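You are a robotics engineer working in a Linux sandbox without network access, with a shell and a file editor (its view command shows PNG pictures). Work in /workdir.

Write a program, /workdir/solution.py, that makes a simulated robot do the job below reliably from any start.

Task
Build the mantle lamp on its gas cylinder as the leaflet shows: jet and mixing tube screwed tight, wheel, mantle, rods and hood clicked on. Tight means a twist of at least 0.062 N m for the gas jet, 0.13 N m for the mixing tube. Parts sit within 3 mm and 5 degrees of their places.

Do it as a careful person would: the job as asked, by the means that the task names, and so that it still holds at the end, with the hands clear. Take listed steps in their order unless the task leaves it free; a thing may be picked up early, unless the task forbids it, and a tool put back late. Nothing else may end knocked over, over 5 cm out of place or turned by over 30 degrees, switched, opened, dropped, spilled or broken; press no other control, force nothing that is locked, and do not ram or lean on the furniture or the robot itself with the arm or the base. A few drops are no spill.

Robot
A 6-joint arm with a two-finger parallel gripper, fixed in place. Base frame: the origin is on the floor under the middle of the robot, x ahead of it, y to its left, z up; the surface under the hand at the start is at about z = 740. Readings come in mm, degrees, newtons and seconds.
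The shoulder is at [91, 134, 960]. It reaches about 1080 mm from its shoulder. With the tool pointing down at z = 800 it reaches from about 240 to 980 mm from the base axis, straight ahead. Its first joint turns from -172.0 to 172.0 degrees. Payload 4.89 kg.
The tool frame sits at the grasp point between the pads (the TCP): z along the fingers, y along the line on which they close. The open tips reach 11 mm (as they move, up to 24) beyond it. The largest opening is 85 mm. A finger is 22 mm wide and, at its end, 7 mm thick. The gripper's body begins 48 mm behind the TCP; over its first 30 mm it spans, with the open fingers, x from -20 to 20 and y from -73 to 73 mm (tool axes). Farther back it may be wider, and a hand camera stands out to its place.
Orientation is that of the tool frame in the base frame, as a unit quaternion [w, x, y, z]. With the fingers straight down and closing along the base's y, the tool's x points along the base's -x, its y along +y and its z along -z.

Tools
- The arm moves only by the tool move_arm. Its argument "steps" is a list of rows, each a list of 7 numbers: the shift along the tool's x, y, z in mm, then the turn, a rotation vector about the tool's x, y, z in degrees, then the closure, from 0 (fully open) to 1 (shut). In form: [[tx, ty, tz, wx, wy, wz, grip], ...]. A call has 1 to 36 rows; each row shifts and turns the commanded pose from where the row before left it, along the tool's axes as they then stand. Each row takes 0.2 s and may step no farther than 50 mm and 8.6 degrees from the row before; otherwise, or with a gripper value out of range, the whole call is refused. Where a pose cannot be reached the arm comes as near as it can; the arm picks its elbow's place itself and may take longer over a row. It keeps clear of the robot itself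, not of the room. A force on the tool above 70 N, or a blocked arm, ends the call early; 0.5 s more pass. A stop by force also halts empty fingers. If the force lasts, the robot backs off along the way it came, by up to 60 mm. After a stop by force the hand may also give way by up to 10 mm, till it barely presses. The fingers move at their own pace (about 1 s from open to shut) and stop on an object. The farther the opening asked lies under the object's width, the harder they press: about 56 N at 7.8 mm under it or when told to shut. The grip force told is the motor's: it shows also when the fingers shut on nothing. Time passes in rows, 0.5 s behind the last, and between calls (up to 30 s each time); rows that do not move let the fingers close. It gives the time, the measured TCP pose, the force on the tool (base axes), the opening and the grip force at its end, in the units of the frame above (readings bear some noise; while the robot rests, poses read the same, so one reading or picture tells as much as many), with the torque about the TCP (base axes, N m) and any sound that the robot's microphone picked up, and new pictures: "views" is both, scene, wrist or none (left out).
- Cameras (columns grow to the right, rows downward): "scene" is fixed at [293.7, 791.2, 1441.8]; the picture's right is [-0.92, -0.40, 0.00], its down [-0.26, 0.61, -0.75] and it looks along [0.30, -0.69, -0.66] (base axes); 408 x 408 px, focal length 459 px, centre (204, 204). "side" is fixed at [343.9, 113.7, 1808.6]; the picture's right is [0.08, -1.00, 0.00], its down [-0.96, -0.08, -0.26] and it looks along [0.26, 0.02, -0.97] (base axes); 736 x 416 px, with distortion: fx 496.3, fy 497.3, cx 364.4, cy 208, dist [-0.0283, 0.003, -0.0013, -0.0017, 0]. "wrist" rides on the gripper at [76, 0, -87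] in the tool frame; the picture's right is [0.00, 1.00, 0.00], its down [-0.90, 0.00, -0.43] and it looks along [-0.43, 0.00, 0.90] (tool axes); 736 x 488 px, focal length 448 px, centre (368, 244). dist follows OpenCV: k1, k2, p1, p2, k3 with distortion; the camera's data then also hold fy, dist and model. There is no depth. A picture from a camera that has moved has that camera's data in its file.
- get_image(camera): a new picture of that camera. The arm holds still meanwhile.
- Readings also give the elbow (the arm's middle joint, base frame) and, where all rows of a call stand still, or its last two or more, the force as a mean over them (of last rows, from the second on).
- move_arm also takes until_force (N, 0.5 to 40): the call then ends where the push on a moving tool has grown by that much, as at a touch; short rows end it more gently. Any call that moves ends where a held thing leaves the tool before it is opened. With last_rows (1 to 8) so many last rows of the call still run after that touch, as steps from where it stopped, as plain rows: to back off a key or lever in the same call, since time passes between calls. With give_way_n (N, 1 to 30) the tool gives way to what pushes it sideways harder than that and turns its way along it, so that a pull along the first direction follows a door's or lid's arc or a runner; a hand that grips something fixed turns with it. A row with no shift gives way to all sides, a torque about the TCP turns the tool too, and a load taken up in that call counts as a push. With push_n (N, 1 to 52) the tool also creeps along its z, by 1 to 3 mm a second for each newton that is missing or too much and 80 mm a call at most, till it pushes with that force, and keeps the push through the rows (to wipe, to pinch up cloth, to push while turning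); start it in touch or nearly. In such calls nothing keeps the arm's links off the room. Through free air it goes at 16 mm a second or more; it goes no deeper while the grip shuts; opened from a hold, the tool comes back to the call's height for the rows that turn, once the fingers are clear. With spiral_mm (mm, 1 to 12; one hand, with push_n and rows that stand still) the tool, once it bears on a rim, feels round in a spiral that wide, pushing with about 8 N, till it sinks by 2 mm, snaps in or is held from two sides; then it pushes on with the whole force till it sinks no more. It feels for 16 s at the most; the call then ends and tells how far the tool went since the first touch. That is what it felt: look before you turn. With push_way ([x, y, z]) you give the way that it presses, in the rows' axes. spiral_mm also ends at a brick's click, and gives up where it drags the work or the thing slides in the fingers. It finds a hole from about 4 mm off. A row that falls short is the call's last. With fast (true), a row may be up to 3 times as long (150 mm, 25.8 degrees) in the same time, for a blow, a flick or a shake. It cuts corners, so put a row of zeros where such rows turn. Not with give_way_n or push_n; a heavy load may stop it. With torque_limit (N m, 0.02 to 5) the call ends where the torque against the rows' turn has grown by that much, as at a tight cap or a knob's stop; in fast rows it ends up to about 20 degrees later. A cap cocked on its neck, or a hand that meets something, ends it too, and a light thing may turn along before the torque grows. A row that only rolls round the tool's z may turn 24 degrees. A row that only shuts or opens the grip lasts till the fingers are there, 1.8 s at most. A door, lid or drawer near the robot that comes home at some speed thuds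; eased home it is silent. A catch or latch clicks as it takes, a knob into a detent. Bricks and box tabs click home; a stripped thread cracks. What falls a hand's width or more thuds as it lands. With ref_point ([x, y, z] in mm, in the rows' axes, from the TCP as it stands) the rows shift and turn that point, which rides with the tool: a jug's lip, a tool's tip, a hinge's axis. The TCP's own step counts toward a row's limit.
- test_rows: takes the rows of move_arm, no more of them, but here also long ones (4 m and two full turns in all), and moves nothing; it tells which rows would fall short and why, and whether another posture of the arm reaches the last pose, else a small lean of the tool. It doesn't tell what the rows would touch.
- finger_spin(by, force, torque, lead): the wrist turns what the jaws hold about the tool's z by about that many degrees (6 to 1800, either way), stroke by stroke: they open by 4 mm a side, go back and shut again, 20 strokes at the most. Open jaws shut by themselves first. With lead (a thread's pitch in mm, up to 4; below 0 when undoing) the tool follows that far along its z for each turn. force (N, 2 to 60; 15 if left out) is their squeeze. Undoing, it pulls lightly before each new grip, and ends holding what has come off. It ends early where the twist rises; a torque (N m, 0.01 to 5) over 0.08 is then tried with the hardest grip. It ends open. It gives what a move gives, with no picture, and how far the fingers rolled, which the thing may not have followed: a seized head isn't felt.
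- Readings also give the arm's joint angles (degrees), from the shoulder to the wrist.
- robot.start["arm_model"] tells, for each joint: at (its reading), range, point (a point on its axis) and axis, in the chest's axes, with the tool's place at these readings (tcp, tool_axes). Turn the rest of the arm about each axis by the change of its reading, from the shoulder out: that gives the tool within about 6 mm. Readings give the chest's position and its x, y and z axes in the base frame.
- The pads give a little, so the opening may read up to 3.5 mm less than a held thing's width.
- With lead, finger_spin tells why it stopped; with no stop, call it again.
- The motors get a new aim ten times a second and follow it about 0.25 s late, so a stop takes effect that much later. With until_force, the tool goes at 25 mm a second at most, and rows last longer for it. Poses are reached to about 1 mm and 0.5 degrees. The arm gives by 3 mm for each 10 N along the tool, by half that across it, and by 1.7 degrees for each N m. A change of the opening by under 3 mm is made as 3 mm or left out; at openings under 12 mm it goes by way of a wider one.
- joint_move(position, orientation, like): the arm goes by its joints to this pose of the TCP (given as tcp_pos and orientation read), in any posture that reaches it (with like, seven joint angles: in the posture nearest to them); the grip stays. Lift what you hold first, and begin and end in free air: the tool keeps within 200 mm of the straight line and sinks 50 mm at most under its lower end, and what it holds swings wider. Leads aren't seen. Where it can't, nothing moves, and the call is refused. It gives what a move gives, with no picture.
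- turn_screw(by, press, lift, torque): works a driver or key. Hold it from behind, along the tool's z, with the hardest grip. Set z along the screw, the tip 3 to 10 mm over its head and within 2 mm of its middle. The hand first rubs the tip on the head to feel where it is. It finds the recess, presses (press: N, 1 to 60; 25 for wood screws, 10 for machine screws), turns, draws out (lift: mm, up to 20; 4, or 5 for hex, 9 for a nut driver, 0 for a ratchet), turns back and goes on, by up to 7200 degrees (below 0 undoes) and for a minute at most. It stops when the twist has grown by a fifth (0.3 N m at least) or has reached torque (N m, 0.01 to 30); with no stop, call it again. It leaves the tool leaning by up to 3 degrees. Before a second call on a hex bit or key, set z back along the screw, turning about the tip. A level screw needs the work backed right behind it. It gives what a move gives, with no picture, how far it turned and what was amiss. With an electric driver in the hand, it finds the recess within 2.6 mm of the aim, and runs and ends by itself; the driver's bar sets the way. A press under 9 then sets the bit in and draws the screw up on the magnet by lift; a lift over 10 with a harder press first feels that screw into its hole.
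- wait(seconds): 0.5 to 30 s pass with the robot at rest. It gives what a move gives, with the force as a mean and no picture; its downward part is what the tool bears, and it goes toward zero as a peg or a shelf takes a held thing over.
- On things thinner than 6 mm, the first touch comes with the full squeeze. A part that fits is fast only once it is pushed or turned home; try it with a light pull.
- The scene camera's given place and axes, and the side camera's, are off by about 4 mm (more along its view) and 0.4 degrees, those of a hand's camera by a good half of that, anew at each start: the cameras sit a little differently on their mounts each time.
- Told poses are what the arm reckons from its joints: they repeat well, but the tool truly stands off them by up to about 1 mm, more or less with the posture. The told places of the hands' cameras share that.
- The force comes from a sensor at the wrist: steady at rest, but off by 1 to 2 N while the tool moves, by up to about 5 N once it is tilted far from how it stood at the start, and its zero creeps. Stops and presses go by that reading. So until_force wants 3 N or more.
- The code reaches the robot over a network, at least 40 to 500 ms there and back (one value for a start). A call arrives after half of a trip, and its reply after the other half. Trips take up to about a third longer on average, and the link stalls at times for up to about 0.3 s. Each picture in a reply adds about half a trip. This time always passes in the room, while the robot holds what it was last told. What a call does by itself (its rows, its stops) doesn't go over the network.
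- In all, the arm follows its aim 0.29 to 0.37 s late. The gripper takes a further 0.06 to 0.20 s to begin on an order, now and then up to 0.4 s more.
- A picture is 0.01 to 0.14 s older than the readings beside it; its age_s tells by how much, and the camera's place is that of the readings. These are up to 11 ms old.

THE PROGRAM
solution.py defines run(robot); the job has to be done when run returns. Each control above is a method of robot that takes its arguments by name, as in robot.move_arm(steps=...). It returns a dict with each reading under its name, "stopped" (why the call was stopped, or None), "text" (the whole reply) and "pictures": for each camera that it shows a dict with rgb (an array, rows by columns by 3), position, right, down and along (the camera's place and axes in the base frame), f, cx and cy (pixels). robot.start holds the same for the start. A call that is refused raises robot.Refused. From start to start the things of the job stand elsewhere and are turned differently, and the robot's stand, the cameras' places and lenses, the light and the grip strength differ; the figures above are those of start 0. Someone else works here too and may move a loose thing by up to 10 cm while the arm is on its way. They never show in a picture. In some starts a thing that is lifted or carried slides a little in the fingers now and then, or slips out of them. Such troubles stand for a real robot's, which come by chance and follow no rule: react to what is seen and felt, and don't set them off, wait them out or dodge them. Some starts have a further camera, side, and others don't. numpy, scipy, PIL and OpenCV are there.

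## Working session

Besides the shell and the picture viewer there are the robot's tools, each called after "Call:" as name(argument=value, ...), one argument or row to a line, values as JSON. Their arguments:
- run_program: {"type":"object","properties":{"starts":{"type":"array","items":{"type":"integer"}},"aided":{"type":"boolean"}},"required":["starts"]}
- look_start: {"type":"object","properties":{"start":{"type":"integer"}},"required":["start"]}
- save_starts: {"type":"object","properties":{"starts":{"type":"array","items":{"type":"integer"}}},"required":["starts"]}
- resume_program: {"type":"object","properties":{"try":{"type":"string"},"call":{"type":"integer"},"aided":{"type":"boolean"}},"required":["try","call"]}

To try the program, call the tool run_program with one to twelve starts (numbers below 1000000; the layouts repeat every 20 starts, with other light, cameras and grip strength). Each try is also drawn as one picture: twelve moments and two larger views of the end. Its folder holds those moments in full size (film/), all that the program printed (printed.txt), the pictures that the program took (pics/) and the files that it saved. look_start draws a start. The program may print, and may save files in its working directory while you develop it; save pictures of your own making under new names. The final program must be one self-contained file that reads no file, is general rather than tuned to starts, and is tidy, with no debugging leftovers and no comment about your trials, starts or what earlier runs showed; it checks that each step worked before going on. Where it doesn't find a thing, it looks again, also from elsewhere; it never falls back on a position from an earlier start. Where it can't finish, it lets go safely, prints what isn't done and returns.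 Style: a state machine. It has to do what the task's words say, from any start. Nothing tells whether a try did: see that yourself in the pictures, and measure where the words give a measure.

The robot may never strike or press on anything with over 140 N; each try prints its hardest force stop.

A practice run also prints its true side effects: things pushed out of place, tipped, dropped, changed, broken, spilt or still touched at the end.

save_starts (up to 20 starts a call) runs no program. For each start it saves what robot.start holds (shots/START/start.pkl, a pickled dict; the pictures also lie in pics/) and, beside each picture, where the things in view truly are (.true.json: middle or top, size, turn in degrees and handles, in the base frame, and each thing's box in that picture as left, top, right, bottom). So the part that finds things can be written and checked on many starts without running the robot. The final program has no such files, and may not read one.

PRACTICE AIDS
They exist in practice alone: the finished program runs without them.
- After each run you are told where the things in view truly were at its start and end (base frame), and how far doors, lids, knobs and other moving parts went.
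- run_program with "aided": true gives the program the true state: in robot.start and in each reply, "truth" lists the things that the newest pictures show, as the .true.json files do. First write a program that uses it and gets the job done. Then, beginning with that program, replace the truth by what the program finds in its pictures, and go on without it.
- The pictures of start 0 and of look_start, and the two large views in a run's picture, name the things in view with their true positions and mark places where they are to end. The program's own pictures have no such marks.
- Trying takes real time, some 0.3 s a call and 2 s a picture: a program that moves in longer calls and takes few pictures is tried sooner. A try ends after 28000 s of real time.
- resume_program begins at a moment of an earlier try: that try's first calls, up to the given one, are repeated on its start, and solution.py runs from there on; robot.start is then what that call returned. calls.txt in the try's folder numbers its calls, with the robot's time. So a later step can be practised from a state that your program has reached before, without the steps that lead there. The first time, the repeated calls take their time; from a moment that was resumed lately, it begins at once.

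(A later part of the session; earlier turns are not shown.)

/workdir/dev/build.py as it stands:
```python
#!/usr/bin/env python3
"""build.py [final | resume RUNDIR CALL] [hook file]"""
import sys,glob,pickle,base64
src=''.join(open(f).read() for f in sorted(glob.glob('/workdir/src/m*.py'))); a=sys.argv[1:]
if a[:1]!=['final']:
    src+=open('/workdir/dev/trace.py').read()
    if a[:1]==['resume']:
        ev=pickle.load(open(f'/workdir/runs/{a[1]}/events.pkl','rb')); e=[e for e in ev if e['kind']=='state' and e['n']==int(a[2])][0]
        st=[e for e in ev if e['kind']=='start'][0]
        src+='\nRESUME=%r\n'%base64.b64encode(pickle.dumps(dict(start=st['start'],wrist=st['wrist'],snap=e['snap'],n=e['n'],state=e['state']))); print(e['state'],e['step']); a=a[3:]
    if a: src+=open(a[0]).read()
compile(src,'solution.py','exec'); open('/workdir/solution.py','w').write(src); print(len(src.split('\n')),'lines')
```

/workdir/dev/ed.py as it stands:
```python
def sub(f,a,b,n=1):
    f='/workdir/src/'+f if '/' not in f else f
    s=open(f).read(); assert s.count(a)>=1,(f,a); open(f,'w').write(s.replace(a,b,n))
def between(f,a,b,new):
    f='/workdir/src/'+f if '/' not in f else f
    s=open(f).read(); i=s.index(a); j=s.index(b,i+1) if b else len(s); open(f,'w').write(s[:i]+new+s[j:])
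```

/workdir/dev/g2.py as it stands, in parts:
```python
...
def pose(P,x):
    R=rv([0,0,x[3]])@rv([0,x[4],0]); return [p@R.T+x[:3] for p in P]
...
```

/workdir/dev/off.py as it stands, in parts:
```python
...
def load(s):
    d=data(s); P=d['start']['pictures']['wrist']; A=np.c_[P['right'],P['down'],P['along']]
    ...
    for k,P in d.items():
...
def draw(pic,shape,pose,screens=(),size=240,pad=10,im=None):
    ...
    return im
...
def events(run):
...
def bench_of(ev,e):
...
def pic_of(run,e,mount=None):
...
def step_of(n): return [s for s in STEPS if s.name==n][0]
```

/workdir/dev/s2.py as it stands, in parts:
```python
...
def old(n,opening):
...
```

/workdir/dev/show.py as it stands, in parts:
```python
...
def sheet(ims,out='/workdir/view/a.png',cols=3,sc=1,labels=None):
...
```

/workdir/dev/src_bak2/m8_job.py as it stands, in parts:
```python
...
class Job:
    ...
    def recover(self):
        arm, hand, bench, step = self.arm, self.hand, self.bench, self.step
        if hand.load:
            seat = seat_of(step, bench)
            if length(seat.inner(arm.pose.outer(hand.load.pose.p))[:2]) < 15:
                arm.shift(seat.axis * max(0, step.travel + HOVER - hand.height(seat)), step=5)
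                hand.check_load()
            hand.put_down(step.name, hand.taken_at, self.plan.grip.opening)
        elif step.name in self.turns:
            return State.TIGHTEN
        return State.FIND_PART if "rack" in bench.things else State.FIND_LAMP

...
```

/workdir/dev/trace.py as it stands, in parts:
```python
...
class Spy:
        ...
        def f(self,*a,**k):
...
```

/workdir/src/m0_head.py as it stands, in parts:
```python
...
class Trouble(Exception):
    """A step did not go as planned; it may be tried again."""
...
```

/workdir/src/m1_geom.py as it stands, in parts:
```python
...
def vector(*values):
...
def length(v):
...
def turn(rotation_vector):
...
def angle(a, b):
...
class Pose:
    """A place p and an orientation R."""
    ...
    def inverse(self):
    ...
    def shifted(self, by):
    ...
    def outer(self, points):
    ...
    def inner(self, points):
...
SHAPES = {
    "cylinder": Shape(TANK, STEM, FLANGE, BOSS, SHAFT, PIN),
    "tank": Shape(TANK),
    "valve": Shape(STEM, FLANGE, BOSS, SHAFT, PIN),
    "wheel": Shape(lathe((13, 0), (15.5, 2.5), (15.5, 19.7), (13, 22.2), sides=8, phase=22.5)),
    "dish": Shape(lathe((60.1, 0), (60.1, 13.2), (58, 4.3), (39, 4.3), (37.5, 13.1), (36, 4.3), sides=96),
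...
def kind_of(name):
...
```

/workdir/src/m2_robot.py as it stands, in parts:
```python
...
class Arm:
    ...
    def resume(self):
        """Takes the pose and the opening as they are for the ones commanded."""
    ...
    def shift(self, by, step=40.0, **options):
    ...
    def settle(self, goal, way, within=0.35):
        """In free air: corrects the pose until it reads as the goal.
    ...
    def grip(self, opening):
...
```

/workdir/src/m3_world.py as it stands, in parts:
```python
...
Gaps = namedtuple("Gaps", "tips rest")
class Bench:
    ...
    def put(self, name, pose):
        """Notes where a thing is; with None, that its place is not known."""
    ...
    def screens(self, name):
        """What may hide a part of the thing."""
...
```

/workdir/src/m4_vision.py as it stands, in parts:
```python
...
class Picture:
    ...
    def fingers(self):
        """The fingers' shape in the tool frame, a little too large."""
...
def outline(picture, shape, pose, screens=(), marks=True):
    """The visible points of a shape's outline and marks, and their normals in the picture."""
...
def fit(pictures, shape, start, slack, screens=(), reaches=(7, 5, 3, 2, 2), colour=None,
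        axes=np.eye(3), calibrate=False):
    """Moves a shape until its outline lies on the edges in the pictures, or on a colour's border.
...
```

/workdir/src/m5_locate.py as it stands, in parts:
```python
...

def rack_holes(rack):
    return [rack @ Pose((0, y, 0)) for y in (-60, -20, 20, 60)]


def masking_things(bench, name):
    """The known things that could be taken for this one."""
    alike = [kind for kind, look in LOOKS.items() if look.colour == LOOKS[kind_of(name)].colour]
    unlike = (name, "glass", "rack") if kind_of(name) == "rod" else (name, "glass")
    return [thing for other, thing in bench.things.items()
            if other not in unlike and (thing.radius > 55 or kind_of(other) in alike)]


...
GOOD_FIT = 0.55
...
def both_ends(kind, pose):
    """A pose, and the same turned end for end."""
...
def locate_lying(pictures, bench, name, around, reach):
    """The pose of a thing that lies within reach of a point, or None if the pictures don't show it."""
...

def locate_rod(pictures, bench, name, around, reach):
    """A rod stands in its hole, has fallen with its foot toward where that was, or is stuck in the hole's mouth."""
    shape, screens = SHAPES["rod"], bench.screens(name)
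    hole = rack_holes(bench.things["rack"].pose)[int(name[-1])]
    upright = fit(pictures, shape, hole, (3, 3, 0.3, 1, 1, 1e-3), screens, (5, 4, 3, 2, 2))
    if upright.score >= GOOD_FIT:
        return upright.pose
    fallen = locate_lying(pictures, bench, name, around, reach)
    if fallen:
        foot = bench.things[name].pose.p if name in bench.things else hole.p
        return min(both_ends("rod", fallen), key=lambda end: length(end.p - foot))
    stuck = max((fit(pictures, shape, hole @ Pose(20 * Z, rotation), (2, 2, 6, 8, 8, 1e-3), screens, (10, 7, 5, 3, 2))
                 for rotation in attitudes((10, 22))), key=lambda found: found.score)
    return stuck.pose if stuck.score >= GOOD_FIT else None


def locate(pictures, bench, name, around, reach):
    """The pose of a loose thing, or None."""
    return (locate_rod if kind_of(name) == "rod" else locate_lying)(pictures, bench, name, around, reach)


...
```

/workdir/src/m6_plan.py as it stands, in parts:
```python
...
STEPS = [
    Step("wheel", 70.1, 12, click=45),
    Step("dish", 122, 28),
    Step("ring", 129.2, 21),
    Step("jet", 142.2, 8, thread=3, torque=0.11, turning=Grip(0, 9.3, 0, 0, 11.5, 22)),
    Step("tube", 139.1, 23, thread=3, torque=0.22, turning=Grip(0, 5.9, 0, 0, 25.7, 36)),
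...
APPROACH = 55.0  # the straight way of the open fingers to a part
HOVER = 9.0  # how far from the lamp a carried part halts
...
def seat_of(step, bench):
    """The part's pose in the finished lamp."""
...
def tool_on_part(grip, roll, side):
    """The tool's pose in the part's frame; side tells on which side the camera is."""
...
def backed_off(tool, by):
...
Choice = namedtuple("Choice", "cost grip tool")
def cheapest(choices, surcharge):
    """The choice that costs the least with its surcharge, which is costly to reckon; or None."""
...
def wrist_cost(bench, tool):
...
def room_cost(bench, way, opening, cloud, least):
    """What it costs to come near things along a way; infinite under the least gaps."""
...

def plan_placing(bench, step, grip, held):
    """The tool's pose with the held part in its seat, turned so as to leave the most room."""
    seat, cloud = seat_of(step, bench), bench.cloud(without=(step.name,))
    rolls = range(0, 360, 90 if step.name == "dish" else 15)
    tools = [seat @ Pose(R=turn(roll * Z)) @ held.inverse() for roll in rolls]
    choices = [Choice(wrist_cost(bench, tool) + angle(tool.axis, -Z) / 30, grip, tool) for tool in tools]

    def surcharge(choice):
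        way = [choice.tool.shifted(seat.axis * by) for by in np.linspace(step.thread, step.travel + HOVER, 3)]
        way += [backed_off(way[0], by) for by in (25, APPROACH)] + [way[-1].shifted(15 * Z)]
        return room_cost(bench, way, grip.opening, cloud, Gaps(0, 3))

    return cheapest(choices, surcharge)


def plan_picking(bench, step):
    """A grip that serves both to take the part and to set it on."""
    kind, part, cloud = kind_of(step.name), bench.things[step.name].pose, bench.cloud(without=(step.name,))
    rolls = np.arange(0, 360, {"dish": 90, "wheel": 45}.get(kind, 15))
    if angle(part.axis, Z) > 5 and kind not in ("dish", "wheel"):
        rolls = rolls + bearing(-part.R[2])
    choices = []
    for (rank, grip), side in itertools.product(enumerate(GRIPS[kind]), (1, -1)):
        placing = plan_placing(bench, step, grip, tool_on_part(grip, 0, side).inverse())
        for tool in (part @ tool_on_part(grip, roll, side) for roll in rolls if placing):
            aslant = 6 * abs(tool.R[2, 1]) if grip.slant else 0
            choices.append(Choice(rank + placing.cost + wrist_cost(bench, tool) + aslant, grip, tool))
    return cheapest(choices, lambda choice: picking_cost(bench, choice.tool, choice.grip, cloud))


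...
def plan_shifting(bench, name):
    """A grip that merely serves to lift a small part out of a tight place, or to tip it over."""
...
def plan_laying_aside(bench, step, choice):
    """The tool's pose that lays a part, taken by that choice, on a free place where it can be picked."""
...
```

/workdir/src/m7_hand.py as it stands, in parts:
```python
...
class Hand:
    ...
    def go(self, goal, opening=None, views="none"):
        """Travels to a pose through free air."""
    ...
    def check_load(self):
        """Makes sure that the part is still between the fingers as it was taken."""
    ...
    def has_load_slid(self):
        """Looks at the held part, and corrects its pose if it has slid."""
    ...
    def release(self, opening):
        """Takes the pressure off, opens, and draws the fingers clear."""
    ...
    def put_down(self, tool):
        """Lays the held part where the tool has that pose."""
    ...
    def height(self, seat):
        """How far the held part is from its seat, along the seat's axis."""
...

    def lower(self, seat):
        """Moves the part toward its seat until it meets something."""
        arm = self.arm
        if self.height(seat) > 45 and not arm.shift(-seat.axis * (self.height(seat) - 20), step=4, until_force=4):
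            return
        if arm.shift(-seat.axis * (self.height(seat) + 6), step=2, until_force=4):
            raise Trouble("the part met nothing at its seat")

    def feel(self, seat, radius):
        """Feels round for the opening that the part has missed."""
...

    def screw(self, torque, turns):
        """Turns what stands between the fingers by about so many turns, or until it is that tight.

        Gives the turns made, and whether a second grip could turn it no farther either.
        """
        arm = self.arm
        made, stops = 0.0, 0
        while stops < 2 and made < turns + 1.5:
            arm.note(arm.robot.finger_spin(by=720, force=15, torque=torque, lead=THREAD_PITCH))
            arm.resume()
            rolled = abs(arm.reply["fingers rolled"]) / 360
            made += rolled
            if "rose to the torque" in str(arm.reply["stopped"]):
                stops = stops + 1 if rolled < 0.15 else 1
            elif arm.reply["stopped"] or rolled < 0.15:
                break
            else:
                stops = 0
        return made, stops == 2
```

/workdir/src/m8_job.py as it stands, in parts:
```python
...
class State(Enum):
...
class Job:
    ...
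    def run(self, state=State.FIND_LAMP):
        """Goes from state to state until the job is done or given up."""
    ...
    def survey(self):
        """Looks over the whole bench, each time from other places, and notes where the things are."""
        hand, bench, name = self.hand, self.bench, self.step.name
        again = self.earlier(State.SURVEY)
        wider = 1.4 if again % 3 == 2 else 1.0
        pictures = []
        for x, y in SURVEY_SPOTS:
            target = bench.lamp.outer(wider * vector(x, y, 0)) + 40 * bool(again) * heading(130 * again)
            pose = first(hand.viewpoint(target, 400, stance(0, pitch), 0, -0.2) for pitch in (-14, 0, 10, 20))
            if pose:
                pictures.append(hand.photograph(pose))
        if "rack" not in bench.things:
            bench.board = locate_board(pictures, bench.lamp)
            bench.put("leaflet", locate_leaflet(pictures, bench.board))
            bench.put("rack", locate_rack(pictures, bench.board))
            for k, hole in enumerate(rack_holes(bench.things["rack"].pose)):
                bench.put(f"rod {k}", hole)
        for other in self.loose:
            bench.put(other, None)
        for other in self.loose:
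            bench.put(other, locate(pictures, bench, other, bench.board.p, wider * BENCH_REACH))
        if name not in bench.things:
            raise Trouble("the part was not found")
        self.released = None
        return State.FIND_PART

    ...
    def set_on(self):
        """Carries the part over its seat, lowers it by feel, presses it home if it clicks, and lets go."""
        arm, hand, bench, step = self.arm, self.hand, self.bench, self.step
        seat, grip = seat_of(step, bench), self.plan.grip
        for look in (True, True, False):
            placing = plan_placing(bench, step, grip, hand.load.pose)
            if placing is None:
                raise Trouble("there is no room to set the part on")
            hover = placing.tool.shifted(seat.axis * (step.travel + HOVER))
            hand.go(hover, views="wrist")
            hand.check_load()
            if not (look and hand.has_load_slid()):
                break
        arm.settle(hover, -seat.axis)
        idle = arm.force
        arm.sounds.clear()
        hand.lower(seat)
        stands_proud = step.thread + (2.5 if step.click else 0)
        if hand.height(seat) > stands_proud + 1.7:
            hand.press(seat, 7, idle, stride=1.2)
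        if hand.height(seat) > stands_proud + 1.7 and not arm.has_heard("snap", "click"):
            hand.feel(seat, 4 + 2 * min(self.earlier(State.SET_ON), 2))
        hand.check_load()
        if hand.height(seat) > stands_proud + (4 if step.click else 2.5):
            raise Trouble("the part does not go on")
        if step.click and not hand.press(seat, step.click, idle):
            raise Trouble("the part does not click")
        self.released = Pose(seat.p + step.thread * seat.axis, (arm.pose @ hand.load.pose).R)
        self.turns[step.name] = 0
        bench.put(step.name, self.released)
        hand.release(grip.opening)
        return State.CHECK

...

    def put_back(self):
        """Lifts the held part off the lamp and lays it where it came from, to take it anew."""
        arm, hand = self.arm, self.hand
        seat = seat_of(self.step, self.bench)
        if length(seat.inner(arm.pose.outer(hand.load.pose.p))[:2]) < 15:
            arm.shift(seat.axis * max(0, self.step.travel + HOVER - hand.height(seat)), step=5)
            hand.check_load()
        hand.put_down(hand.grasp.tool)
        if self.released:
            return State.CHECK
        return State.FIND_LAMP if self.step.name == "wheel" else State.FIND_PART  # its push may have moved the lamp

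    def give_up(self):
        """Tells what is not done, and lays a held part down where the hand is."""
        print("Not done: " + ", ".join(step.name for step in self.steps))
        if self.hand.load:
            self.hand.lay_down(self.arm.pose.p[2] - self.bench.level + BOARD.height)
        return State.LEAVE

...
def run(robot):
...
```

View /workdir/view/a.png

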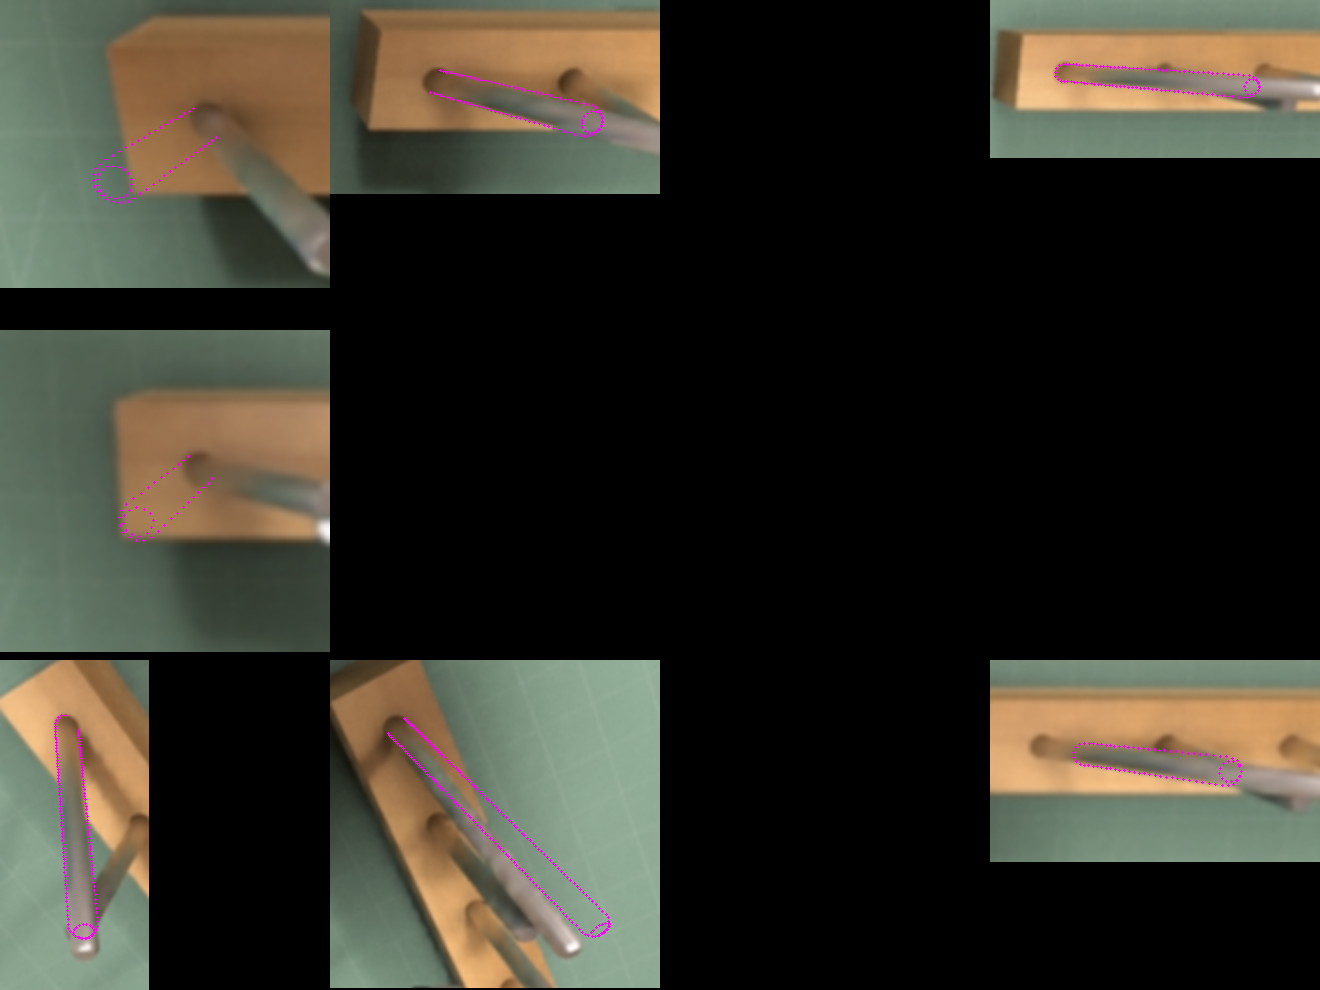

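```bash
cd /workdir/dev && cat > s7.py <<'E'
from s2 import *
b=bench_of(ev,e); b.put('rod 0',rack_holes(b.things['rack'].pose)[0]); hole=b.things['rod 0'].pose; ims=[]
def stuck(pictures,hole,screens):
    shape=SHAPES['rod']; slack=(0.7,0.7,4,3,3,1e-3)
    starts=[hole@Pose(22*Z,turn(yaw*Z)@turn(tilt*Y)) for tilt in range(4,37,4) for yaw in np.arange(0,360,180/tilt)]
    rough=sorted((fit(pictures,shape,s,slack,screens,(6,)) for s in starts),key=lambda f:-f.score)
    return sorted((fit(pictures,shape,f.pose,slack,screens,(5,3,2,2)) for f in rough[:25]),key=lambda f:-f.score)
for ns in [(249,250),(251,252),(253,254),(256,257),(258,259),(260,261),(262,264,265,266,267,268)]:
    ps=[old(n,85) for n in ns]; screens=b.screens('rod 0'); t=time.time()
    F=stuck(ps,hole,screens); print(ns,round(time.time()-t,1))
    for st in F[:4]: print('   ',round(st.score,2),round(st.spread,2),st.pose.p,st.pose.outer(sh.middle),round(angle(st.pose.axis,Z),1),[len(outline(p,sh,st.pose,screens)[0]) for p in ps])
    ims+=[draw(p,sh,F[0].pose,screens,size=330,pad=30) for p in ps[:2]]
sheet(ims,cols=4)
E
python s7.py
```

```text
(249, 250) 1.4
    0.72 0.21 [615.2  447.15 771.35] [612.48 470.6  813.66] 29.2 [88, 187]
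    0.6 0.31 [614.94 446.19 771.82] [613.06 472.12 812.71] 32.4 [93, 184]
    0.56 0.25 [615.78 448.81 773.14] [612.06 471.47 815.8 ] 28.3 [87, 193]
    0.52 0.28 [616.26 452.53 773.53] [611.38 470.3  818.34] 22.4 [77, 186]
(251, 252) 1.0
    0.89 1.72 [616.07 450.09 768.52] [613.04 472.41 811.42] 27.7 [0, 125]
    0.89 1.28 [614.75 446.43 777.92] [611.44 465.9  822.16] 24.1 [0, 145]
    0.89 1.8 [615.58 449.49 772.71] [612.31 469.72 816.61] 25.0 [0, 136]
    0.89 1.8 [616.01 451.63 769.91] [612.75 471.91 813.8 ] 25.1 [0, 130]
(253, 254) 0.9
    0.78 2.28 [614.87 449.45 777.16] [611.91 472.34 819.76] 28.5 [61, 0]
    0.77 2.28 [614.63 450.22 780.14] [612.17 475.   821.7 ] 30.9 [68, 0]
    0.75 2.3 [615.2  450.01 777.49] [612.68 474.67 819.12] 30.8 [65, 0]
    0.71 2.7 [615.72 447.64 773.14] [613.27 473.   814.35] 31.7 [58, 0]
(256, 257) 0.5
    0.0 inf [615.51 450.14 772.87] [618.89 450.13 821.2 ] 4.0 [0, 0]
    0.0 inf [615.51 450.14 772.87] [617.9  452.52 821.2 ] 4.0 [0, 0]
    0.0 inf [615.51 450.14 772.87] [615.52 453.51 821.2 ] 4.0 [0, 0]
    0.0 inf [615.51 450.14 772.87] [613.13 452.53 821.2 ] 4.0 [0, 0]
(258, 259) 1.6
    0.83 0.15 [614.9  449.1  772.74] [612.07 472.2  815.23] 28.7 [152, 179]
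    0.83 0.15 [614.9 449.1 772.7] [612.07 472.19 815.2 ] 28.7 [152, 179]
    0.75 0.18 [614.94 448.63 771.82] [612.14 471.74 814.31] 28.7 [149, 176]
    0.55 0.25 [615.85 450.18 772.18] [611.21 471.21 815.58] 26.4 [143, 182]
(260, 261) 1.0
    0.86 1.89 [616.36 449.21 767.73] [613.46 472.61 810.05] 29.1 [0, 111]
    0.83 1.95 [615.63 448.87 772.2 ] [612.3  470.13 815.61] 26.4 [0, 123]
    0.82 1.41 [614.84 447.81 776.61] [610.84 466.09 821.3 ] 22.7 [0, 128]
    0.81 1.46 [615.28 448.58 774.38] [611.76 469.08 818.14] 25.4 [0, 127]
(262, 264, 265, 266, 267, 268) 2.8
    0.85 0.12 [614.58 447.37 773.25] [611.91 470.59 815.69] 28.8 [67, 0, 0, 0, 171, 164]
    0.85 0.12 [614.57 447.39 773.25] [611.91 470.61 815.69] 28.8 [67, 0, 0, 0, 171, 163]
    0.45 0.24 [616.14 446.3  772.47] [610.11 470.58 813.96] 31.1 [59, 0, 0, 0, 158, 171]
    0.44 0.22 [615.93 448.34 773.33] [610.61 469.92 816.38] 27.3 [61, 0, 0, 0, 158, 178]
```

```bash
cd /workdir/dev && cat > s8.py <<'E'
from off import *
from multiprocessing import Pool
def stuck(pictures,hole,screens):
    shape=SHAPES['rod']; slack=(0.7,0.7,4,3,3,1e-3)
    starts=[hole@Pose(22*Z,turn(yaw*Z)@turn(tilt*Y)) for tilt in range(4,37,4) for yaw in np.arange(0,360,180/tilt)]
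    rough=sorted((fit(pictures,shape,s,slack,screens,(6,)) for s in starts),key=lambda f:-f.score)
    return max((fit(pictures,shape,f.pose,slack,screens,(5,3,2,2)) for f in rough[:25]),key=lambda f:f.score)
def one(run):
    try: ev=events(run)
    except Exception: return []
    groups=[]; out=[]
    for e in ev:
        if e['kind']=='state': groups.append([])
        if e['kind']=='pic' and e['state'] in('FIND_PART',) and e['step'].startswith('rod') and groups: groups[-1].append(e)
    for g in groups:
        if len(g)<2: continue
        e=g[-1]; k=int(e['step'][-1]); b=bench_of(ev,e); holes=rack_holes(b.things['rack'].pose)
        try: ps=[pic_of(run,x) for x in g]
        except Exception: continue
        tr=[t for x in g for t in x['truth'] if t['name']=='rod']
        for j in (k-1,k):
            if j<0: continue
            near=[t for t in tr if length(np.array(t['centre'])-holes[j].outer(vector(0,0,48)))<36]
            if near and near[0]['tilt']<3: continue
            f=stuck(ps,holes[j],b.screens(f'rod {j}'))
            out.append((run,e['n'],j,k,round(f.score,2),round(f.spread,2),f.pose.outer(SHAPES['rod'].middle),round(angle(f.pose.axis,Z)),near and (near[0]['centre'],near[0]['tilt'])))
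    return out
if __name__=='__main__':
    runs=[r.split('/')[-2] for r in sorted(glob.glob('/workdir/runs/*/events.pkl')) if int(r.split('/')[-2][:3])>=24]
    with Pool(2) as P: R=sum(P.map(one,runs,1),[])
    print(len(R))
    for r in sorted(R,key=lambda r:-r[4]):
        if r[4]>0.5 or r[-1]: print(*r)
E
time OMP_NUM_THREADS=1 OPENBLAS_NUM_THREADS=1 python s8.py
```

```text
205
025_start5 603 3 3 1.0 4.03 [660.6  365.69 820.67] 8 []
025_start5 617 3 3 1.0 4.02 [660.6  365.71 820.71] 8 []
025_start5 635 3 3 1.0 3.89 [667.96 364.23 820.59] 9 []
025_start9 337 2 2 1.0 3.88 [665.77 393.52 820.07] 17 ([664.0, 397.0, 817.0], 22)
025_start9 365 2 2 0.91 0.12 [664.59 397.22 817.13] 22 ([664.0, 397.0, 817.0], 22)
025_start9 345 2 2 0.86 0.13 [664.82 396.65 815.82] 22 ([664.0, 397.0, 817.0], 22)
025_start9 335 2 2 0.79 0.14 [664.79 396.35 815.28] 22 ([664.0, 397.0, 817.0], 22)
025_start0 282 2 2 0.58 0.76 [562.36 426.77 822.85] 6 []
025_start5 476 2 2 0.57 3.34 [663.32 359.57 801.58] 34 []
025_start0 323 2 2 0.51 3.45 [567.06 447.01 823.2 ] 20 []
025_start15 319 0 1 0.34 1.23 [691.66 440.41 807.76] 38 ([665.0, 447.0, 780.0], 90)
025_start15 317 0 1 0.32 1.33 [665.89 441.54 814.2 ] 10 ([665.0, 447.0, 780.0], 90)
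real	2m18.427s
user	4m32.826s
sys	0m0.427s
```

```bash
cd /workdir/dev && cat ed.py h4.py h3.py; python - <<'E'
from ed import *
between('m5_locate.py','def locate_rod(','def locate(pictures','''def locate_leaning(pictures, hole, screens):
    """The pose of a rod whose foot is caught in the mouth of its hole, or None."""
    def ranked(poses, reaches, spread):
        fits = (fit(pictures, SHAPES["rod"], pose, (0.7, 0.7, 4, 3, 3, 1e-3), screens, reaches) for pose in poses)
        return sorted((found for found in fits if found.spread < spread), key=lambda found: -found.score)

    rough = ranked((hole @ Pose(22 * Z, turn(yaw * Z) @ turn(tilt * Y))
                    for tilt in range(4, 37, 4) for yaw in np.arange(0, 360, 180 / tilt)), (6,), 1.0)
    fine = ranked((found.pose for found in rough[:25]), (5, 3, 2, 2), 0.5)
    return fine[0].pose if fine and fine[0].score >= GOOD_FIT else None


def locate_rod(pictures, bench, name, around, reach):
    """A rod stands in its hole, leans in the hole's mouth, or has fallen with its foot toward where that was."""
    screens, hole = bench.screens(name), hole_of(name, bench)
    upright = fit(pictures, SHAPES["rod"], hole, (3, 3, 0.3, 1, 1, 1e-3), screens, (5, 4, 3, 2, 2))
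    standing = upright.pose if upright.score >= GOOD_FIT else locate_leaning(pictures, hole, screens)
    if standing:
        return standing
    fallen = locate_lying(pictures, bench, name, around, reach)
    foot = bench.things[name].pose.p if name in bench.things else hole.p
    return fallen and min(both_ends("rod", fallen), key=lambda end: length(end.p - foot))


''')
between('m5_locate.py','def rack_holes(','def masking_things','''def hole_of(name, bench):
    """The pose of a rod that stands in the rack."""
    return bench.things["rack"].pose @ Pose((0, 40 * int(name[-1]) - 60, 0))


''')
sub('m8_job.py','''            for k, hole in enumerate(rack_holes(bench.things["rack"].pose)):
                bench.put(f"rod {k}", hole)
''','''            for rod in (step.name for step in STEPS if kind_of(step.name) == "rod"):
                bench.put(rod, hole_of(rod, bench))
''')
between('m6_plan.py','def plan_placing(','def plan_picking(','''def plan_placing(bench, step, seat, held, opening):
    """The tool's pose with the held part in a seat, turned so as to leave the most room."""
    cloud = bench.cloud(without=(step.name,))
    rolls = range(0, 360, 90 if step.name == "dish" else 15)
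    tools = [seat @ Pose(R=turn(roll * Z)) @ held.inverse() for roll in rolls]
    choices = [Choice(wrist_cost(bench, tool) + angle(tool.axis, -Z) / 30, None, tool) for tool in tools]

    def surcharge(choice):
        way = [choice.tool.shifted(seat.axis * by) for by in np.linspace(step.thread, step.travel + HOVER, 3)]
        way += [backed_off(way[0], by) for by in (25, APPROACH)] + [way[-1].shifted(15 * Z)]
        return room_cost(bench, way, opening, cloud, Gaps(0, 3))

    return cheapest(choices, surcharge)


''')
sub('m6_plan.py','''        placing = plan_placing(bench, step, grip, tool_on_part(grip, 0, side).inverse())
''','''        placing = plan_placing(bench, step, seat_of(step, bench), tool_on_part(grip, 0, side).inverse(), grip.opening)
''')
sub('m7_hand.py','''    def lower(self, seat):
''','''    def hover_over(self, seat, step):
        """Carries the part to just over a seat, and makes up for a slide in the fingers."""
        for look in (True, True, False):
            placing = plan_placing(self.bench, step, seat, self.load.pose, self.grasp.opening)
            if placing is None:
                raise Trouble("there is no room to set the part on")
            hover = placing.tool.shifted(seat.axis * (step.travel + HOVER))
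            self.go(hover, views="wrist")
            self.check_load()
            if not (look and self.has_load_slid()):
                break
        self.arm.settle(hover, -seat.axis)

    def lower(self, seat):
''')
sub('m7_hand.py','''    def screw(self, torque, turns):
''','''    def put_in_rack(self, step):
        """Stands the held rod in its hole again."""
        hole, depth = hole_of(step.name, self.bench), SHAPES["rack"].height
        self.hover_over(hole, step._replace(travel=depth))
        self.lower(hole)
        if self.height(hole) > depth / 4:
            self.feel(hole, 9)
        self.bench.put(step.name, hole)
        self.release(self.grasp.opening)

    def screw(self, torque, turns):
''')
between('m8_job.py','        seat, grip = seat_of(step, bench), self.plan.grip\n','        idle = arm.force','''        seat = seat_of(step, bench)
        hand.hover_over(seat, step)
''')
sub('m8_job.py','hand.release(grip.opening)\n        return State.CHECK','hand.release(hand.grasp.opening)\n        return State.CHECK')
between('m8_job.py','    def put_back(self):','    def give_up(self):','''    def put_back(self):
        """Lifts the held part off the lamp and puts it where it came from, to take it anew."""
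        arm, hand, bench, step = self.arm, self.hand, self.bench, self.step
        seat = seat_of(step, bench)
        if length(seat.inner(arm.pose.outer(hand.load.pose.p))[:2]) < 15:
            arm.shift(seat.axis * max(0, step.travel + HOVER - hand.height(seat)), step=5)
            hand.check_load()
        foot = hand.grasp.tool.outer(hand.load.pose.p)
        if kind_of(step.name) == "rod" and length((foot - hole_of(step.name, bench).p)[:2]) < 20:
            hand.put_in_rack(step)
        else:
            hand.put_down(hand.grasp.tool)
        if self.released:
            return State.CHECK
        return State.FIND_LAMP if step.name == "wheel" else State.FIND_PART  # its push may have moved the lamp

''')
E
cd /workdir; grep -n "rack_holes\|plan_placing\|attitudes" src/*.py dev/off.py dev/trace.py; sed -n '/def set_on/,/def check/p' src/m8_job.py; cat src/m3_world.py
```

```text
def sub(f,a,b,n=1):
    f='/workdir/src/'+f if '/' not in f else f
    s=open(f).read(); assert s.count(a)>=1,(f,a); open(f,'w').write(s.replace(a,b,n))
def between(f,a,b,new):
    f='/workdir/src/'+f if '/' not in f else f
    s=open(f).read(); i=s.index(a); j=s.index(b,i+1) if b else len(s); open(f,'w').write(s[:i]+new+s[j:])
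def HOOK(job):
    R=pickle.loads(base64.b64decode(RESUME)); n0=job.next_step
    def ns():
        n0(); job.steps=job.steps or []; return State.DONE
    job.next_step=ns; job.run(State[R['state']])
def HOOK(job):
    a,hand=job.arm,job.hand; rng=np.random.default_rng(int(abs(a.pose.p.sum()*1000))+SEED); done=set(); follow=a.follow
    def f(poses,opening=None,views='none',**k):
        n=job.step.name
        if hand.load and len(poses)>8 and not k and n not in done and poses[2].p[2]>a.pose.p[2]+5:
            done.add(n)
            if rng.random()<CHANCE:
                top=hand.grasp.tool.p[2]+rng.uniform(40,120); i=next((j for j,p in enumerate(poses) if p.p[2]>=top),3)
                goal=Pose((*a.aim.p[:2],top),a.aim.R); follow(straight(a.aim,goal)); follow([a.aim]*2,min(85,hand.grasp.width+14)); follow([a.aim]*2); follow([a.aim],0)
                log('    INJECTED DROP',n,a.pose.p); print('drop',n,end='; '); return False
        return follow(poses,opening,views,**k)
    a.follow=f; job.run()
SEED=2; CHANCE=0.45
src/m5_locate.py:141:def attitudes(tilts):
src/m5_locate.py:147:    shape, turns, mat = SHAPES[kind], attitudes(LOOKS[kind].rests), bench.board.p[2]
src/m5_locate.py:162:    return [(hanging(SHAPES[kind], point, rotation), FREE_SLACK) for rotation in attitudes(tilts)]
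src/m6_plan.py:114:def plan_placing(bench, step, seat, held, opening):
src/m6_plan.py:137:        placing = plan_placing(bench, step, seat_of(step, bench), tool_on_part(grip, 0, side).inverse(), grip.opening)
src/m7_hand.py:181:            placing = plan_placing(self.bench, step, seat, self.load.pose, self.grasp.opening)
dev/off.py:33:    for k,h in enumerate(rack_holes(b.things['rack'].pose)): b.put(f'rod {k}',h)
    def set_on(self):
        """Carries the part over its seat, lowers it by feel, presses it home if it clicks, and lets go."""
        arm, hand, bench, step = self.arm, self.hand, self.bench, self.step
        seat = seat_of(step, bench)
        hand.hover_over(seat, step)
        idle = arm.force
        arm.sounds.clear()
        hand.lower(seat)
        stands_proud = step.thread + (2.5 if step.click else 0)
        if hand.height(seat) > stands_proud + 1.7:
            hand.press(seat, 7, idle, stride=1.2)
        if hand.height(seat) > stands_proud + 1.7 and not arm.has_heard("snap", "click"):
            hand.feel(seat, 4 + 2 * min(self.earlier(State.SET_ON), 2))
        hand.check_load()
        if hand.height(seat) > stands_proud + (4 if step.click else 2.5):
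            raise Trouble("the part does not go on")
        if step.click and not hand.press(seat, step.click, idle):
            raise Trouble("the part does not click")
        self.released = Pose(seat.p + step.thread * seat.axis, (arm.pose @ hand.load.pose).R)
        self.turns[step.name] = 0
        bench.put(step.name, self.released)
        hand.release(hand.grasp.opening)
        return State.CHECK

    def check(self):
# ---------------------------------------------------------------------------------------------
# The bench as the robot knows it
# ---------------------------------------------------------------------------------------------

BOARD = SHAPES["board"]
TABLE_HEIGHT = 740.0  # roughly; the fit of the cylinder tells it better
TALLEST_PART = 104.0
FAR = 500.0
BOX_CORNERS = np.array(list(itertools.product((-1, 1), repeat=3)))
BOX_EDGES = np.array([s for s in itertools.product(np.linspace(-1, 1, 13), repeat=3) if sorted(np.abs(s))[1] == 1])

Gaps = namedtuple("Gaps", "tips rest")


class Bench:
    """Where things stand, and how near the hand and the arm come to them."""

    def __init__(self, kinematics):
        self.kinematics = kinematics
        self.things = {}
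        self.board = None
        self.headroom = TALLEST_PART  # the hand and its load travel at least this high over the board
        self.failed_grips = []  # poses of the tool in which a part could not be taken

    @property
    def lamp(self):
        return self.things["cylinder"].pose

    @property
    def level(self):
        """The height of the mat."""
        return self.lamp.p[2] if self.things else TABLE_HEIGHT + BOARD.height

    def edge_distance(self, point):
        """How far a point lies inside the board's edge, seen from above."""
        return -float(distance_to_box(self.board.inner(point)[:2], BOARD.half[:2]))

    def put(self, name, pose):
        """Notes where a thing is; with None, that its place is not known."""
        self.things.pop(name, None)
        if pose:
            self.things[name] = Thing(SHAPES[kind_of(name)], pose)

    def supposing(self, name, pose):
        """A copy of the bench with one thing elsewhere."""
        other = Bench(self.kinematics)
        other.board, other.things = self.board, dict(self.things)
        other.put(name, pose)
        return other

    def screens(self, name):
        """What may hide a part of the thing."""
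        others = [thing for other, thing in self.things.items() if other not in (name, "glass")]
        return others + [Thing(BOARD, self.board.shifted(-Z))]

    def cloud(self, without=()):
        clouds = [thing.skin for name, thing in self.things.items() if name not in without]
        return np.concatenate(clouds or [np.zeros((1, 3))])

    def ground_gap(self, tool, opening, load=None, margin=0.0):
        """The least distance of the hand and its load from the table and the board, widened by a margin."""
        if not self.board:
            return math.inf
        points = np.concatenate([pose.outer((BOX_CORNERS if k else BOX_EDGES) * half)
                                 for k, (pose, half) in enumerate(hand_boxes(opening))])
        points = self.board.inner(tool.outer(np.concatenate([points, points * MIRROR] + ([load.skin] if load else []))))
        return min(distance_to_box(points - BOARD.middle, BOARD.half + margin * (X + Y)).min(),
                   points[:, 2].min() + BOARD.height)

    def gaps(self, tool, opening, cloud, load=None):
        """The least distances from the cloud: of the finger tips, and of the other moving parts."""
        posture = self.kinematics.posture(tool)
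        if posture is None:
            return Gaps(-FAR, -FAR)
        near = tool.inner(cloud)
        near = near[((near + 45 * Z) ** 2).sum(axis=1) < 175 ** 2]
        folded = np.where(near[:, 1:2] < 0, near * MIRROR, near)
        gaps = [distance_to_box(pose.inner(folded), half) for pose, half in hand_boxes(opening)]
        gaps.append(distance_to_drum(near + 140 * Z, HOUSING_RADIUS, 60))
        if load:
            radius, _, half = load.shape.half
            gaps.append(distance_to_drum(load.pose.inner(near) - half * Z, radius, half))
        for (a, b), radius in zip(posture.links, LINK_RADII):
            underside = min(a[2], b[2]) - radius
            gaps.append(distance_to_segment(cloud[cloud[:, 2] > underside - 30], a, b) - radius)
            gaps.append(underside - self.level - 10)
        gaps = [np.min(gap, initial=FAR) for gap in gaps]
        return Gaps(min(gaps[:2]), min(gaps[2:]))

    def lifted(self, pose, height):
        """The pose raised to a height, and drawn toward the arm's base as far as its reach needs."""
        raised = pose.shifted(Z * max(0, height - pose.p[2]))
        inward = -heading(bearing(pose.p))
        return next(filter(self.kinematics.posture, (raised.shifted(by * inward) for by in range(0, 200, 10))), raised)

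    def ways_up(self, pose, height):
        """Ways from a pose up to a height: straight, or after a step back or away from the lamp."""
        steps = [0 * Z]
        if self.things:
            away = heading(bearing(pose.p - self.lamp.p))
            steps += [30 * away, -30 * pose.axis, 70 * away, -70 * pose.axis]
        return [[pose, pose.shifted(step), self.lifted(pose.shifted(step), height)] for step in steps]

    def route(self, start, goal, opening, load=None):
        """Poses that lead from start to goal clear of everything, by the lowest way; or None."""
        cloud = self.cloud()

        def gap(pose):
            return min(self.gaps(pose, opening, cloud, load))

        def is_clear(way, margin):
            return all(gap(pose) >= margin for a, b in zip(way, way[1:]) for pose in straight(a, b, 12))

        def way_up(pose, height, margin):
            least = min(8, gap(pose) - 2)
            return first(way for way in self.ways_up(pose, height) if gap(way[-1]) >= margin and is_clear(way, least))

        if gap(goal) < 0:
            return None
        for margin, height in itertools.product((18, 8), self.level + np.arange(100, 460, 20)):
            if min(self.ground_gap(self.lifted(pose, height), opening, load) for pose in (start, goal)) < self.headroom:
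                continue
            rise, sink = way_up(start, height, margin), way_up(goal, height, margin)
            over = rise and sink and self.kinematics.glide(rise[-1], sink[-1])
            if over and is_clear(rise[-1:] + over, margin) \
                    and min(self.ground_gap(pose, opening, load) for pose in over) >= self.headroom - 10:
                return legs(rise) + over + over[-1:] + legs(sink[::-1])
        return None

    def is_in_sight(self, eye, name, point):
        """Whether nothing else stands between the eye and a thing at that point."""
        room = min(length(SHAPES[kind_of(name)].half[:2]), 14) + 3
        near_end = point + unit(eye - point) * 2 * room
        return distance_to_segment(self.cloud(without=(name,)), near_end, eye).min() > room
```

```bash
cd /workdir/dev && python - <<'E'
from ed import *
sub('m8_job.py','''        foot = hand.grasp.tool.outer(hand.load.pose.p)
        if kind_of(step.name) == "rod" and length((foot - hole_of(step.name, bench).p)[:2]) < 20:
''','''        if kind_of(step.name) == "rod" and angle(hand.load.pose.axis, -Z) < 35:  # held from above
''')
sub('/workdir/dev/off.py',"    for k,h in enumerate(rack_holes(b.things['rack'].pose)): b.put(f'rod {k}',h)","    for k in range(4): b.put(f'rod {k}',hole_of(f'rod {k}',b))")
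E
cat > s9.py <<'E'
from s2 import *
b=bench_of(ev,e); b.put('rod 0',hole_of('rod 0',b))
ps=[old(n,85) for n in (249,250)]; r=locate_rod(ps,b,'rod 0',b.things['rod 0'].middle,125); print(r.outer(sh.middle),angle(r.axis,Z)); b.put('rod 0',r)
t=time.time(); p=plan_picking(b,step_of('rod 0')); print(p and (p.cost,p.grip,p.tool.p,p.tool.R),time.time()-t)
p=plan_shifting(b,'rod 0'); print(p and (p.cost,p.grip,p.tool.p,p.tool.R),time.time()-t)
if p: a=plan_laying_aside(b,step_of('rod 0'),p); print(a and (a.cost,a.tool.p,a.tool.R),time.time()-t)
E
python s9.py
```

```text
[612.48 470.6  813.66] 29.160729464360365
(np.float64(10.408454530609479), Grip(slant=68, along=72, sink=-0.7, aside=0, width=6.9, opening=20), array([595.98, 470.26, 850.19]), array([[-0.18, -0.77,  0.61],
       [-0.71,  0.53,  0.46],
       [-0.68, -0.34, -0.65]])) 0.5086584091186523
None 0.6079528331756592
```

```bash
cd /workdir && cat > dev/h6.py <<'E'
def HOOK(job):
    n0=job.next_step; cl=job.arm.closure; job.arm.resume(); job.arm.closure=cl if job.hand.load else job.arm.closure
    def ns():
        n0(); return State.DONE if job.step.name=='rod 2' else State.FIND_PART
    job.next_step=ns; job.run(State.PUT_BACK if job.hand.load else State.FIND_PART)
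E
python dev/build.py resume 033_start103 169 dev/h6.py
```

```text
FIND_PART rod 0
1971 lines
```

Call:
resume_program(
  try="032_start103",
  call=206,
  aided=true,
)

```text
start 103: the program ran to its end; ended at 808 s after 43 calls; force stops 0; side effects: none; picture: runs/034_start103/film.png
truly, at the start (base frame, mm): lamp dish middle [705.0, 628.0, 758.0], turned -102.0 degrees; spacer ring middle [595.0, 310.0, 756.0], turned -90.0 degrees; air sleeve middle [545.0, 205.0, 757.0], turned 172.0 degrees; lamp glass middle [762.0, 104.0, 799.0], turned -56.0 degrees; valve wheel middle [589.0, 380.0, 765.0], turned -90.0 degrees; gas jet middle [515.0, 93.0, 756.0], turned 138.0 degrees; mixing tube middle [600.0, 220.0, 773.0], turned -90.0 degrees; lamp mantle middle [898.0, -15.0, 754.0], turned 173.0 degrees; guard rod middle [615.0, 570.0, 799.0], turned -90.0 degrees; guard rod middle [615.0, 530.0, 799.0], turned -90.0 degrees; guard rod middle [615.0, 490.0, 799.0], turned -90.0 degrees; guard rod middle [615.0, 450.0, 799.0], turned -90.0 degrees; lamp hood middle [642.0, -65.0, 771.0], turned 132.0 degrees
truly, at the end (base frame, mm): lamp dish middle [740.0, 270.0, 880.0], turned 180.0 degrees; spacer ring middle [740.0, 271.0, 885.0], turned -105.0 degrees; air sleeve middle [740.0, 271.0, 910.0], turned 161.0 degrees; lamp glass middle [762.0, 104.0, 799.0], turned -56.0 degrees; valve wheel middle [659.0, 270.0, 861.0], turned -90.0 degrees; gas jet middle [740.0, 270.0, 903.0], turned 74.0 degrees; mixing tube middle [740.0, 270.0, 912.0], turned -56.0 degrees; lamp mantle middle [740.0, 270.0, 948.0], turned 99.0 degrees; guard rod middle [615.0, 570.0, 799.0], turned -90.0 degrees; guard rod middle [615.0, 530.0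, 799.0], turned -90.0 degrees; guard rod middle [705.0, 306.0, 925.0], turned -179.0 degrees; guard rod middle [776.0, 306.0, 925.0], turned -172.0 degrees; lamp hood middle [642.0, -65.0, 771.0], turned 132.0 degrees; gas cylinder middle [739.0, 270.0, 826.0], turned -90.0 degrees; mantle lamp board middle [685.0, 270.0, 758.0], turned -90.0 degrees; mantle lamp leaflet middle [1053.0, 115.0, 873.0], turned -100.0 degrees
t 807.5 calls 212 left 4
```

```bash
cd /workdir && cut -c1-170 runs/034_start103/log.txt | head -40; python dev/build.py resume 033_start103 175 dev/h6.py
```

```text
FIND_PART rod 0 (call 169) 
  170 t714 move12  p[617.3 543.5 919.7] F[-0.2 -0.4  0.3] w84.8 PIC 
    truth [612.0, 471.0, 816.0] tilt 29 yaw -91.0 truth-belief [-3.5 20.9 16.7]
  171 t716 move7  p[616.4 358.  918.2] F[-0.1  0.6  0.9] w84.8 PIC 
    truth [612.0, 471.0, 816.0] tilt 29 yaw -91.0 truth-belief [-3.5 20.9 16.7]
PICK rod 0 (call 171) (68, array([-0.3, -0.6, -0.7]), np.float64(10.4))
  172 t723 move14  p[549.9 456.9 879.9] F[ 3.  -1.  -4.2] w19.6 PIC 
    truth [612.0, 471.0, 816.0] tilt 29 yaw -91.0 truth-belief [-0.5 -0.5  0.2]
  173 t726 move11 {'until_force': 6} p[592.  474.3 849.6] F[ 2.6 -1.  -4.7] w19.6  
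  174 t728 move4  p[592.2 474.8 850. ] F[ 2.9 -1.1 -4.5] w19.6  
  175 t729 move1  p[592.3 474.9 850. ] F[ 3.1 -1.5 -4.3] w6.8  
  176 t731 move4  p[592.3 475.  890.1] F[ 2.5 -1.6 -5.4] w6.8  
SET_ON rod 0 (call 176) 
  177 t736 move20  p[759.9 321.9 977.2] F[-0.4  2.4 -8.1] w6.8 PIC 
    truth [776.0, 306.0, 945.0] tilt 0 yaw -170.0 truth-belief [-0.4  0.3  0.8]
  178 t738 move4  p[761.2 321.7 977.2] F[-1.   2.4 -7.9] w6.8  
  179 t740 move4  p[759.5 321.6 977.1] F[-0.4  1.4 -7.7] w6.8  
  180 t742 move4  p[761.2 321.5 977.5] F[-0.9  2.3 -7.8] w6.8  
  181 t745 move13 {'until_force': 4} p[760.4 321.6 958.8] F[-0.5  2.7 -6.3] w6.8  STOP stopped in row 13: the force on the tool changed by as much as was asked; the comma
    after lower h=0.5
  182 t746 move1  p[760.5 321.8 958.6] F[-1.8  1.8 -3.4] w6.8  
  183 t747 move1  p[760.1 321.9 958.4] F[-1.2  1.9  0.6] w6.8  
  184 t748 move1  p[759.6 321.8 957.5] F[-1.   1.4  2.7] w6.8   heard: snap
    after press h=-0.5
  185 t749 move1  p[759.7 321.9 957.5] F[-0.5  1.6 -7.6] w6.8  
  186 t751 move1  p[759.7 321.9 957.5] F[-0.5  2.3 -7.6] w20.0  
  187 t753 move5  p[723.9 358.3 977.8] F[-0.5  2.3 -8.2] w20.0  
CHECK rod 0 (call 187) 
  188 t756 move12  p[ 757.6  389.7 1025.6] F[ 0.3 -0.4 -1.3] w85.2 PIC 
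    truth [776.0, 306.0, 925.0] tilt 0 yaw -172.0 truth-belief [-0.5  0.1 -0.3]
  189 t759 move7  p[ 759.2  222.6 1025.7] F[ 0.4  0.4 -1.2] w85.2 PIC 
    truth [776.0, 306.0, 925.0] tilt 0 yaw -172.0 truth-belief [-0.5  0.1 -0.3]
    check 0.84 [-0.7 -0.4 -0.4] 0.8
FIND_PART rod 1 (call 189) 
  190 t762 move13  p[616.5 582.9 918.7] F[ 0.1 -0.3  0.7] w85.2 PIC 
    truth [615.0, 490.0, 799.0] tilt 0 yaw -90.0 truth-belief [-0.6 -0.1 -0.3]
  191 t765 move7  p[616.4 397.9 919.4] F[0.3 0.6 0.3] w85.2 PIC 
    truth [615.0, 490.0, 799.0] tilt 0 yaw -90.0 truth-belief [-0.6 -0.1 -0.3]
PICK rod 1 (call 191) (0, array([-0.3, -1. ,  0. ]), np.float64(0.2))
  192 t769 move12  p[614.7 490.6 896.7] F[-0.2 -0.2  0.3] w19.6 PIC 
SET_ON rod 0
1971 lines
```

Call:
resume_program(
  try="032_start103",
  call=197,
  aided=true,
)

```text
start 103: the program ran to its end; ended at 806 s after 49 calls; force stops 0; side effects: none; picture: runs/035_start103/film.png
truly, at the start (base frame, mm): lamp dish middle [705.0, 628.0, 758.0], turned -102.0 degrees; spacer ring middle [595.0, 310.0, 756.0], turned -90.0 degrees; air sleeve middle [545.0, 205.0, 757.0], turned 172.0 degrees; lamp glass middle [762.0, 104.0, 799.0], turned -56.0 degrees; valve wheel middle [589.0, 380.0, 765.0], turned -90.0 degrees; gas jet middle [515.0, 93.0, 756.0], turned 138.0 degrees; mixing tube middle [600.0, 220.0, 773.0], turned -90.0 degrees; lamp mantle middle [898.0, -15.0, 754.0], turned 173.0 degrees; guard rod middle [615.0, 570.0, 799.0], turned -90.0 degrees; guard rod middle [615.0, 530.0, 799.0], turned -90.0 degrees; guard rod middle [615.0, 490.0, 799.0], turned -90.0 degrees; guard rod middle [615.0, 450.0, 799.0], turned -90.0 degrees; lamp hood middle [642.0, -65.0, 771.0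], turned 132.0 degrees
truly, at the end (base frame, mm): lamp dish middle [740.0, 270.0, 880.0], turned 180.0 degrees; spacer ring middle [740.0, 271.0, 885.0], turned -105.0 degrees; air sleeve middle [740.0, 271.0, 910.0], turned 161.0 degrees; lamp glass middle [762.0, 104.0, 799.0], turned -56.0 degrees; valve wheel middle [659.0, 270.0, 861.0], turned -90.0 degrees; gas jet middle [740.0, 270.0, 903.0], turned 74.0 degrees; mixing tube middle [740.0, 270.0, 912.0], turned -56.0 degrees; lamp mantle middle [740.0, 270.0, 948.0], turned 99.0 degrees; guard rod middle [615.0, 570.0, 799.0], turned -90.0 degrees; guard rod middle [615.0, 530.0, 799.0], turned -90.0 degrees; guard rod middle [705.0, 306.0, 925.0], turned -179.0 degrees; guard rod middle [776.0, 306.0, 925.0], turned -148.0 degrees; lamp hood middle [642.0, -65.0, 771.0], turned 132.0 degrees; gas cylinder middle [739.0, 270.0, 826.0], turned -90.0 degrees; mantle lamp board middle [685.0, 270.0, 758.0], turned -90.0 degrees; mantle lamp leaflet middle [1053.0, 115.0, 873.0], turned -100.0 degrees
t 805.8 calls 224 left 4
```

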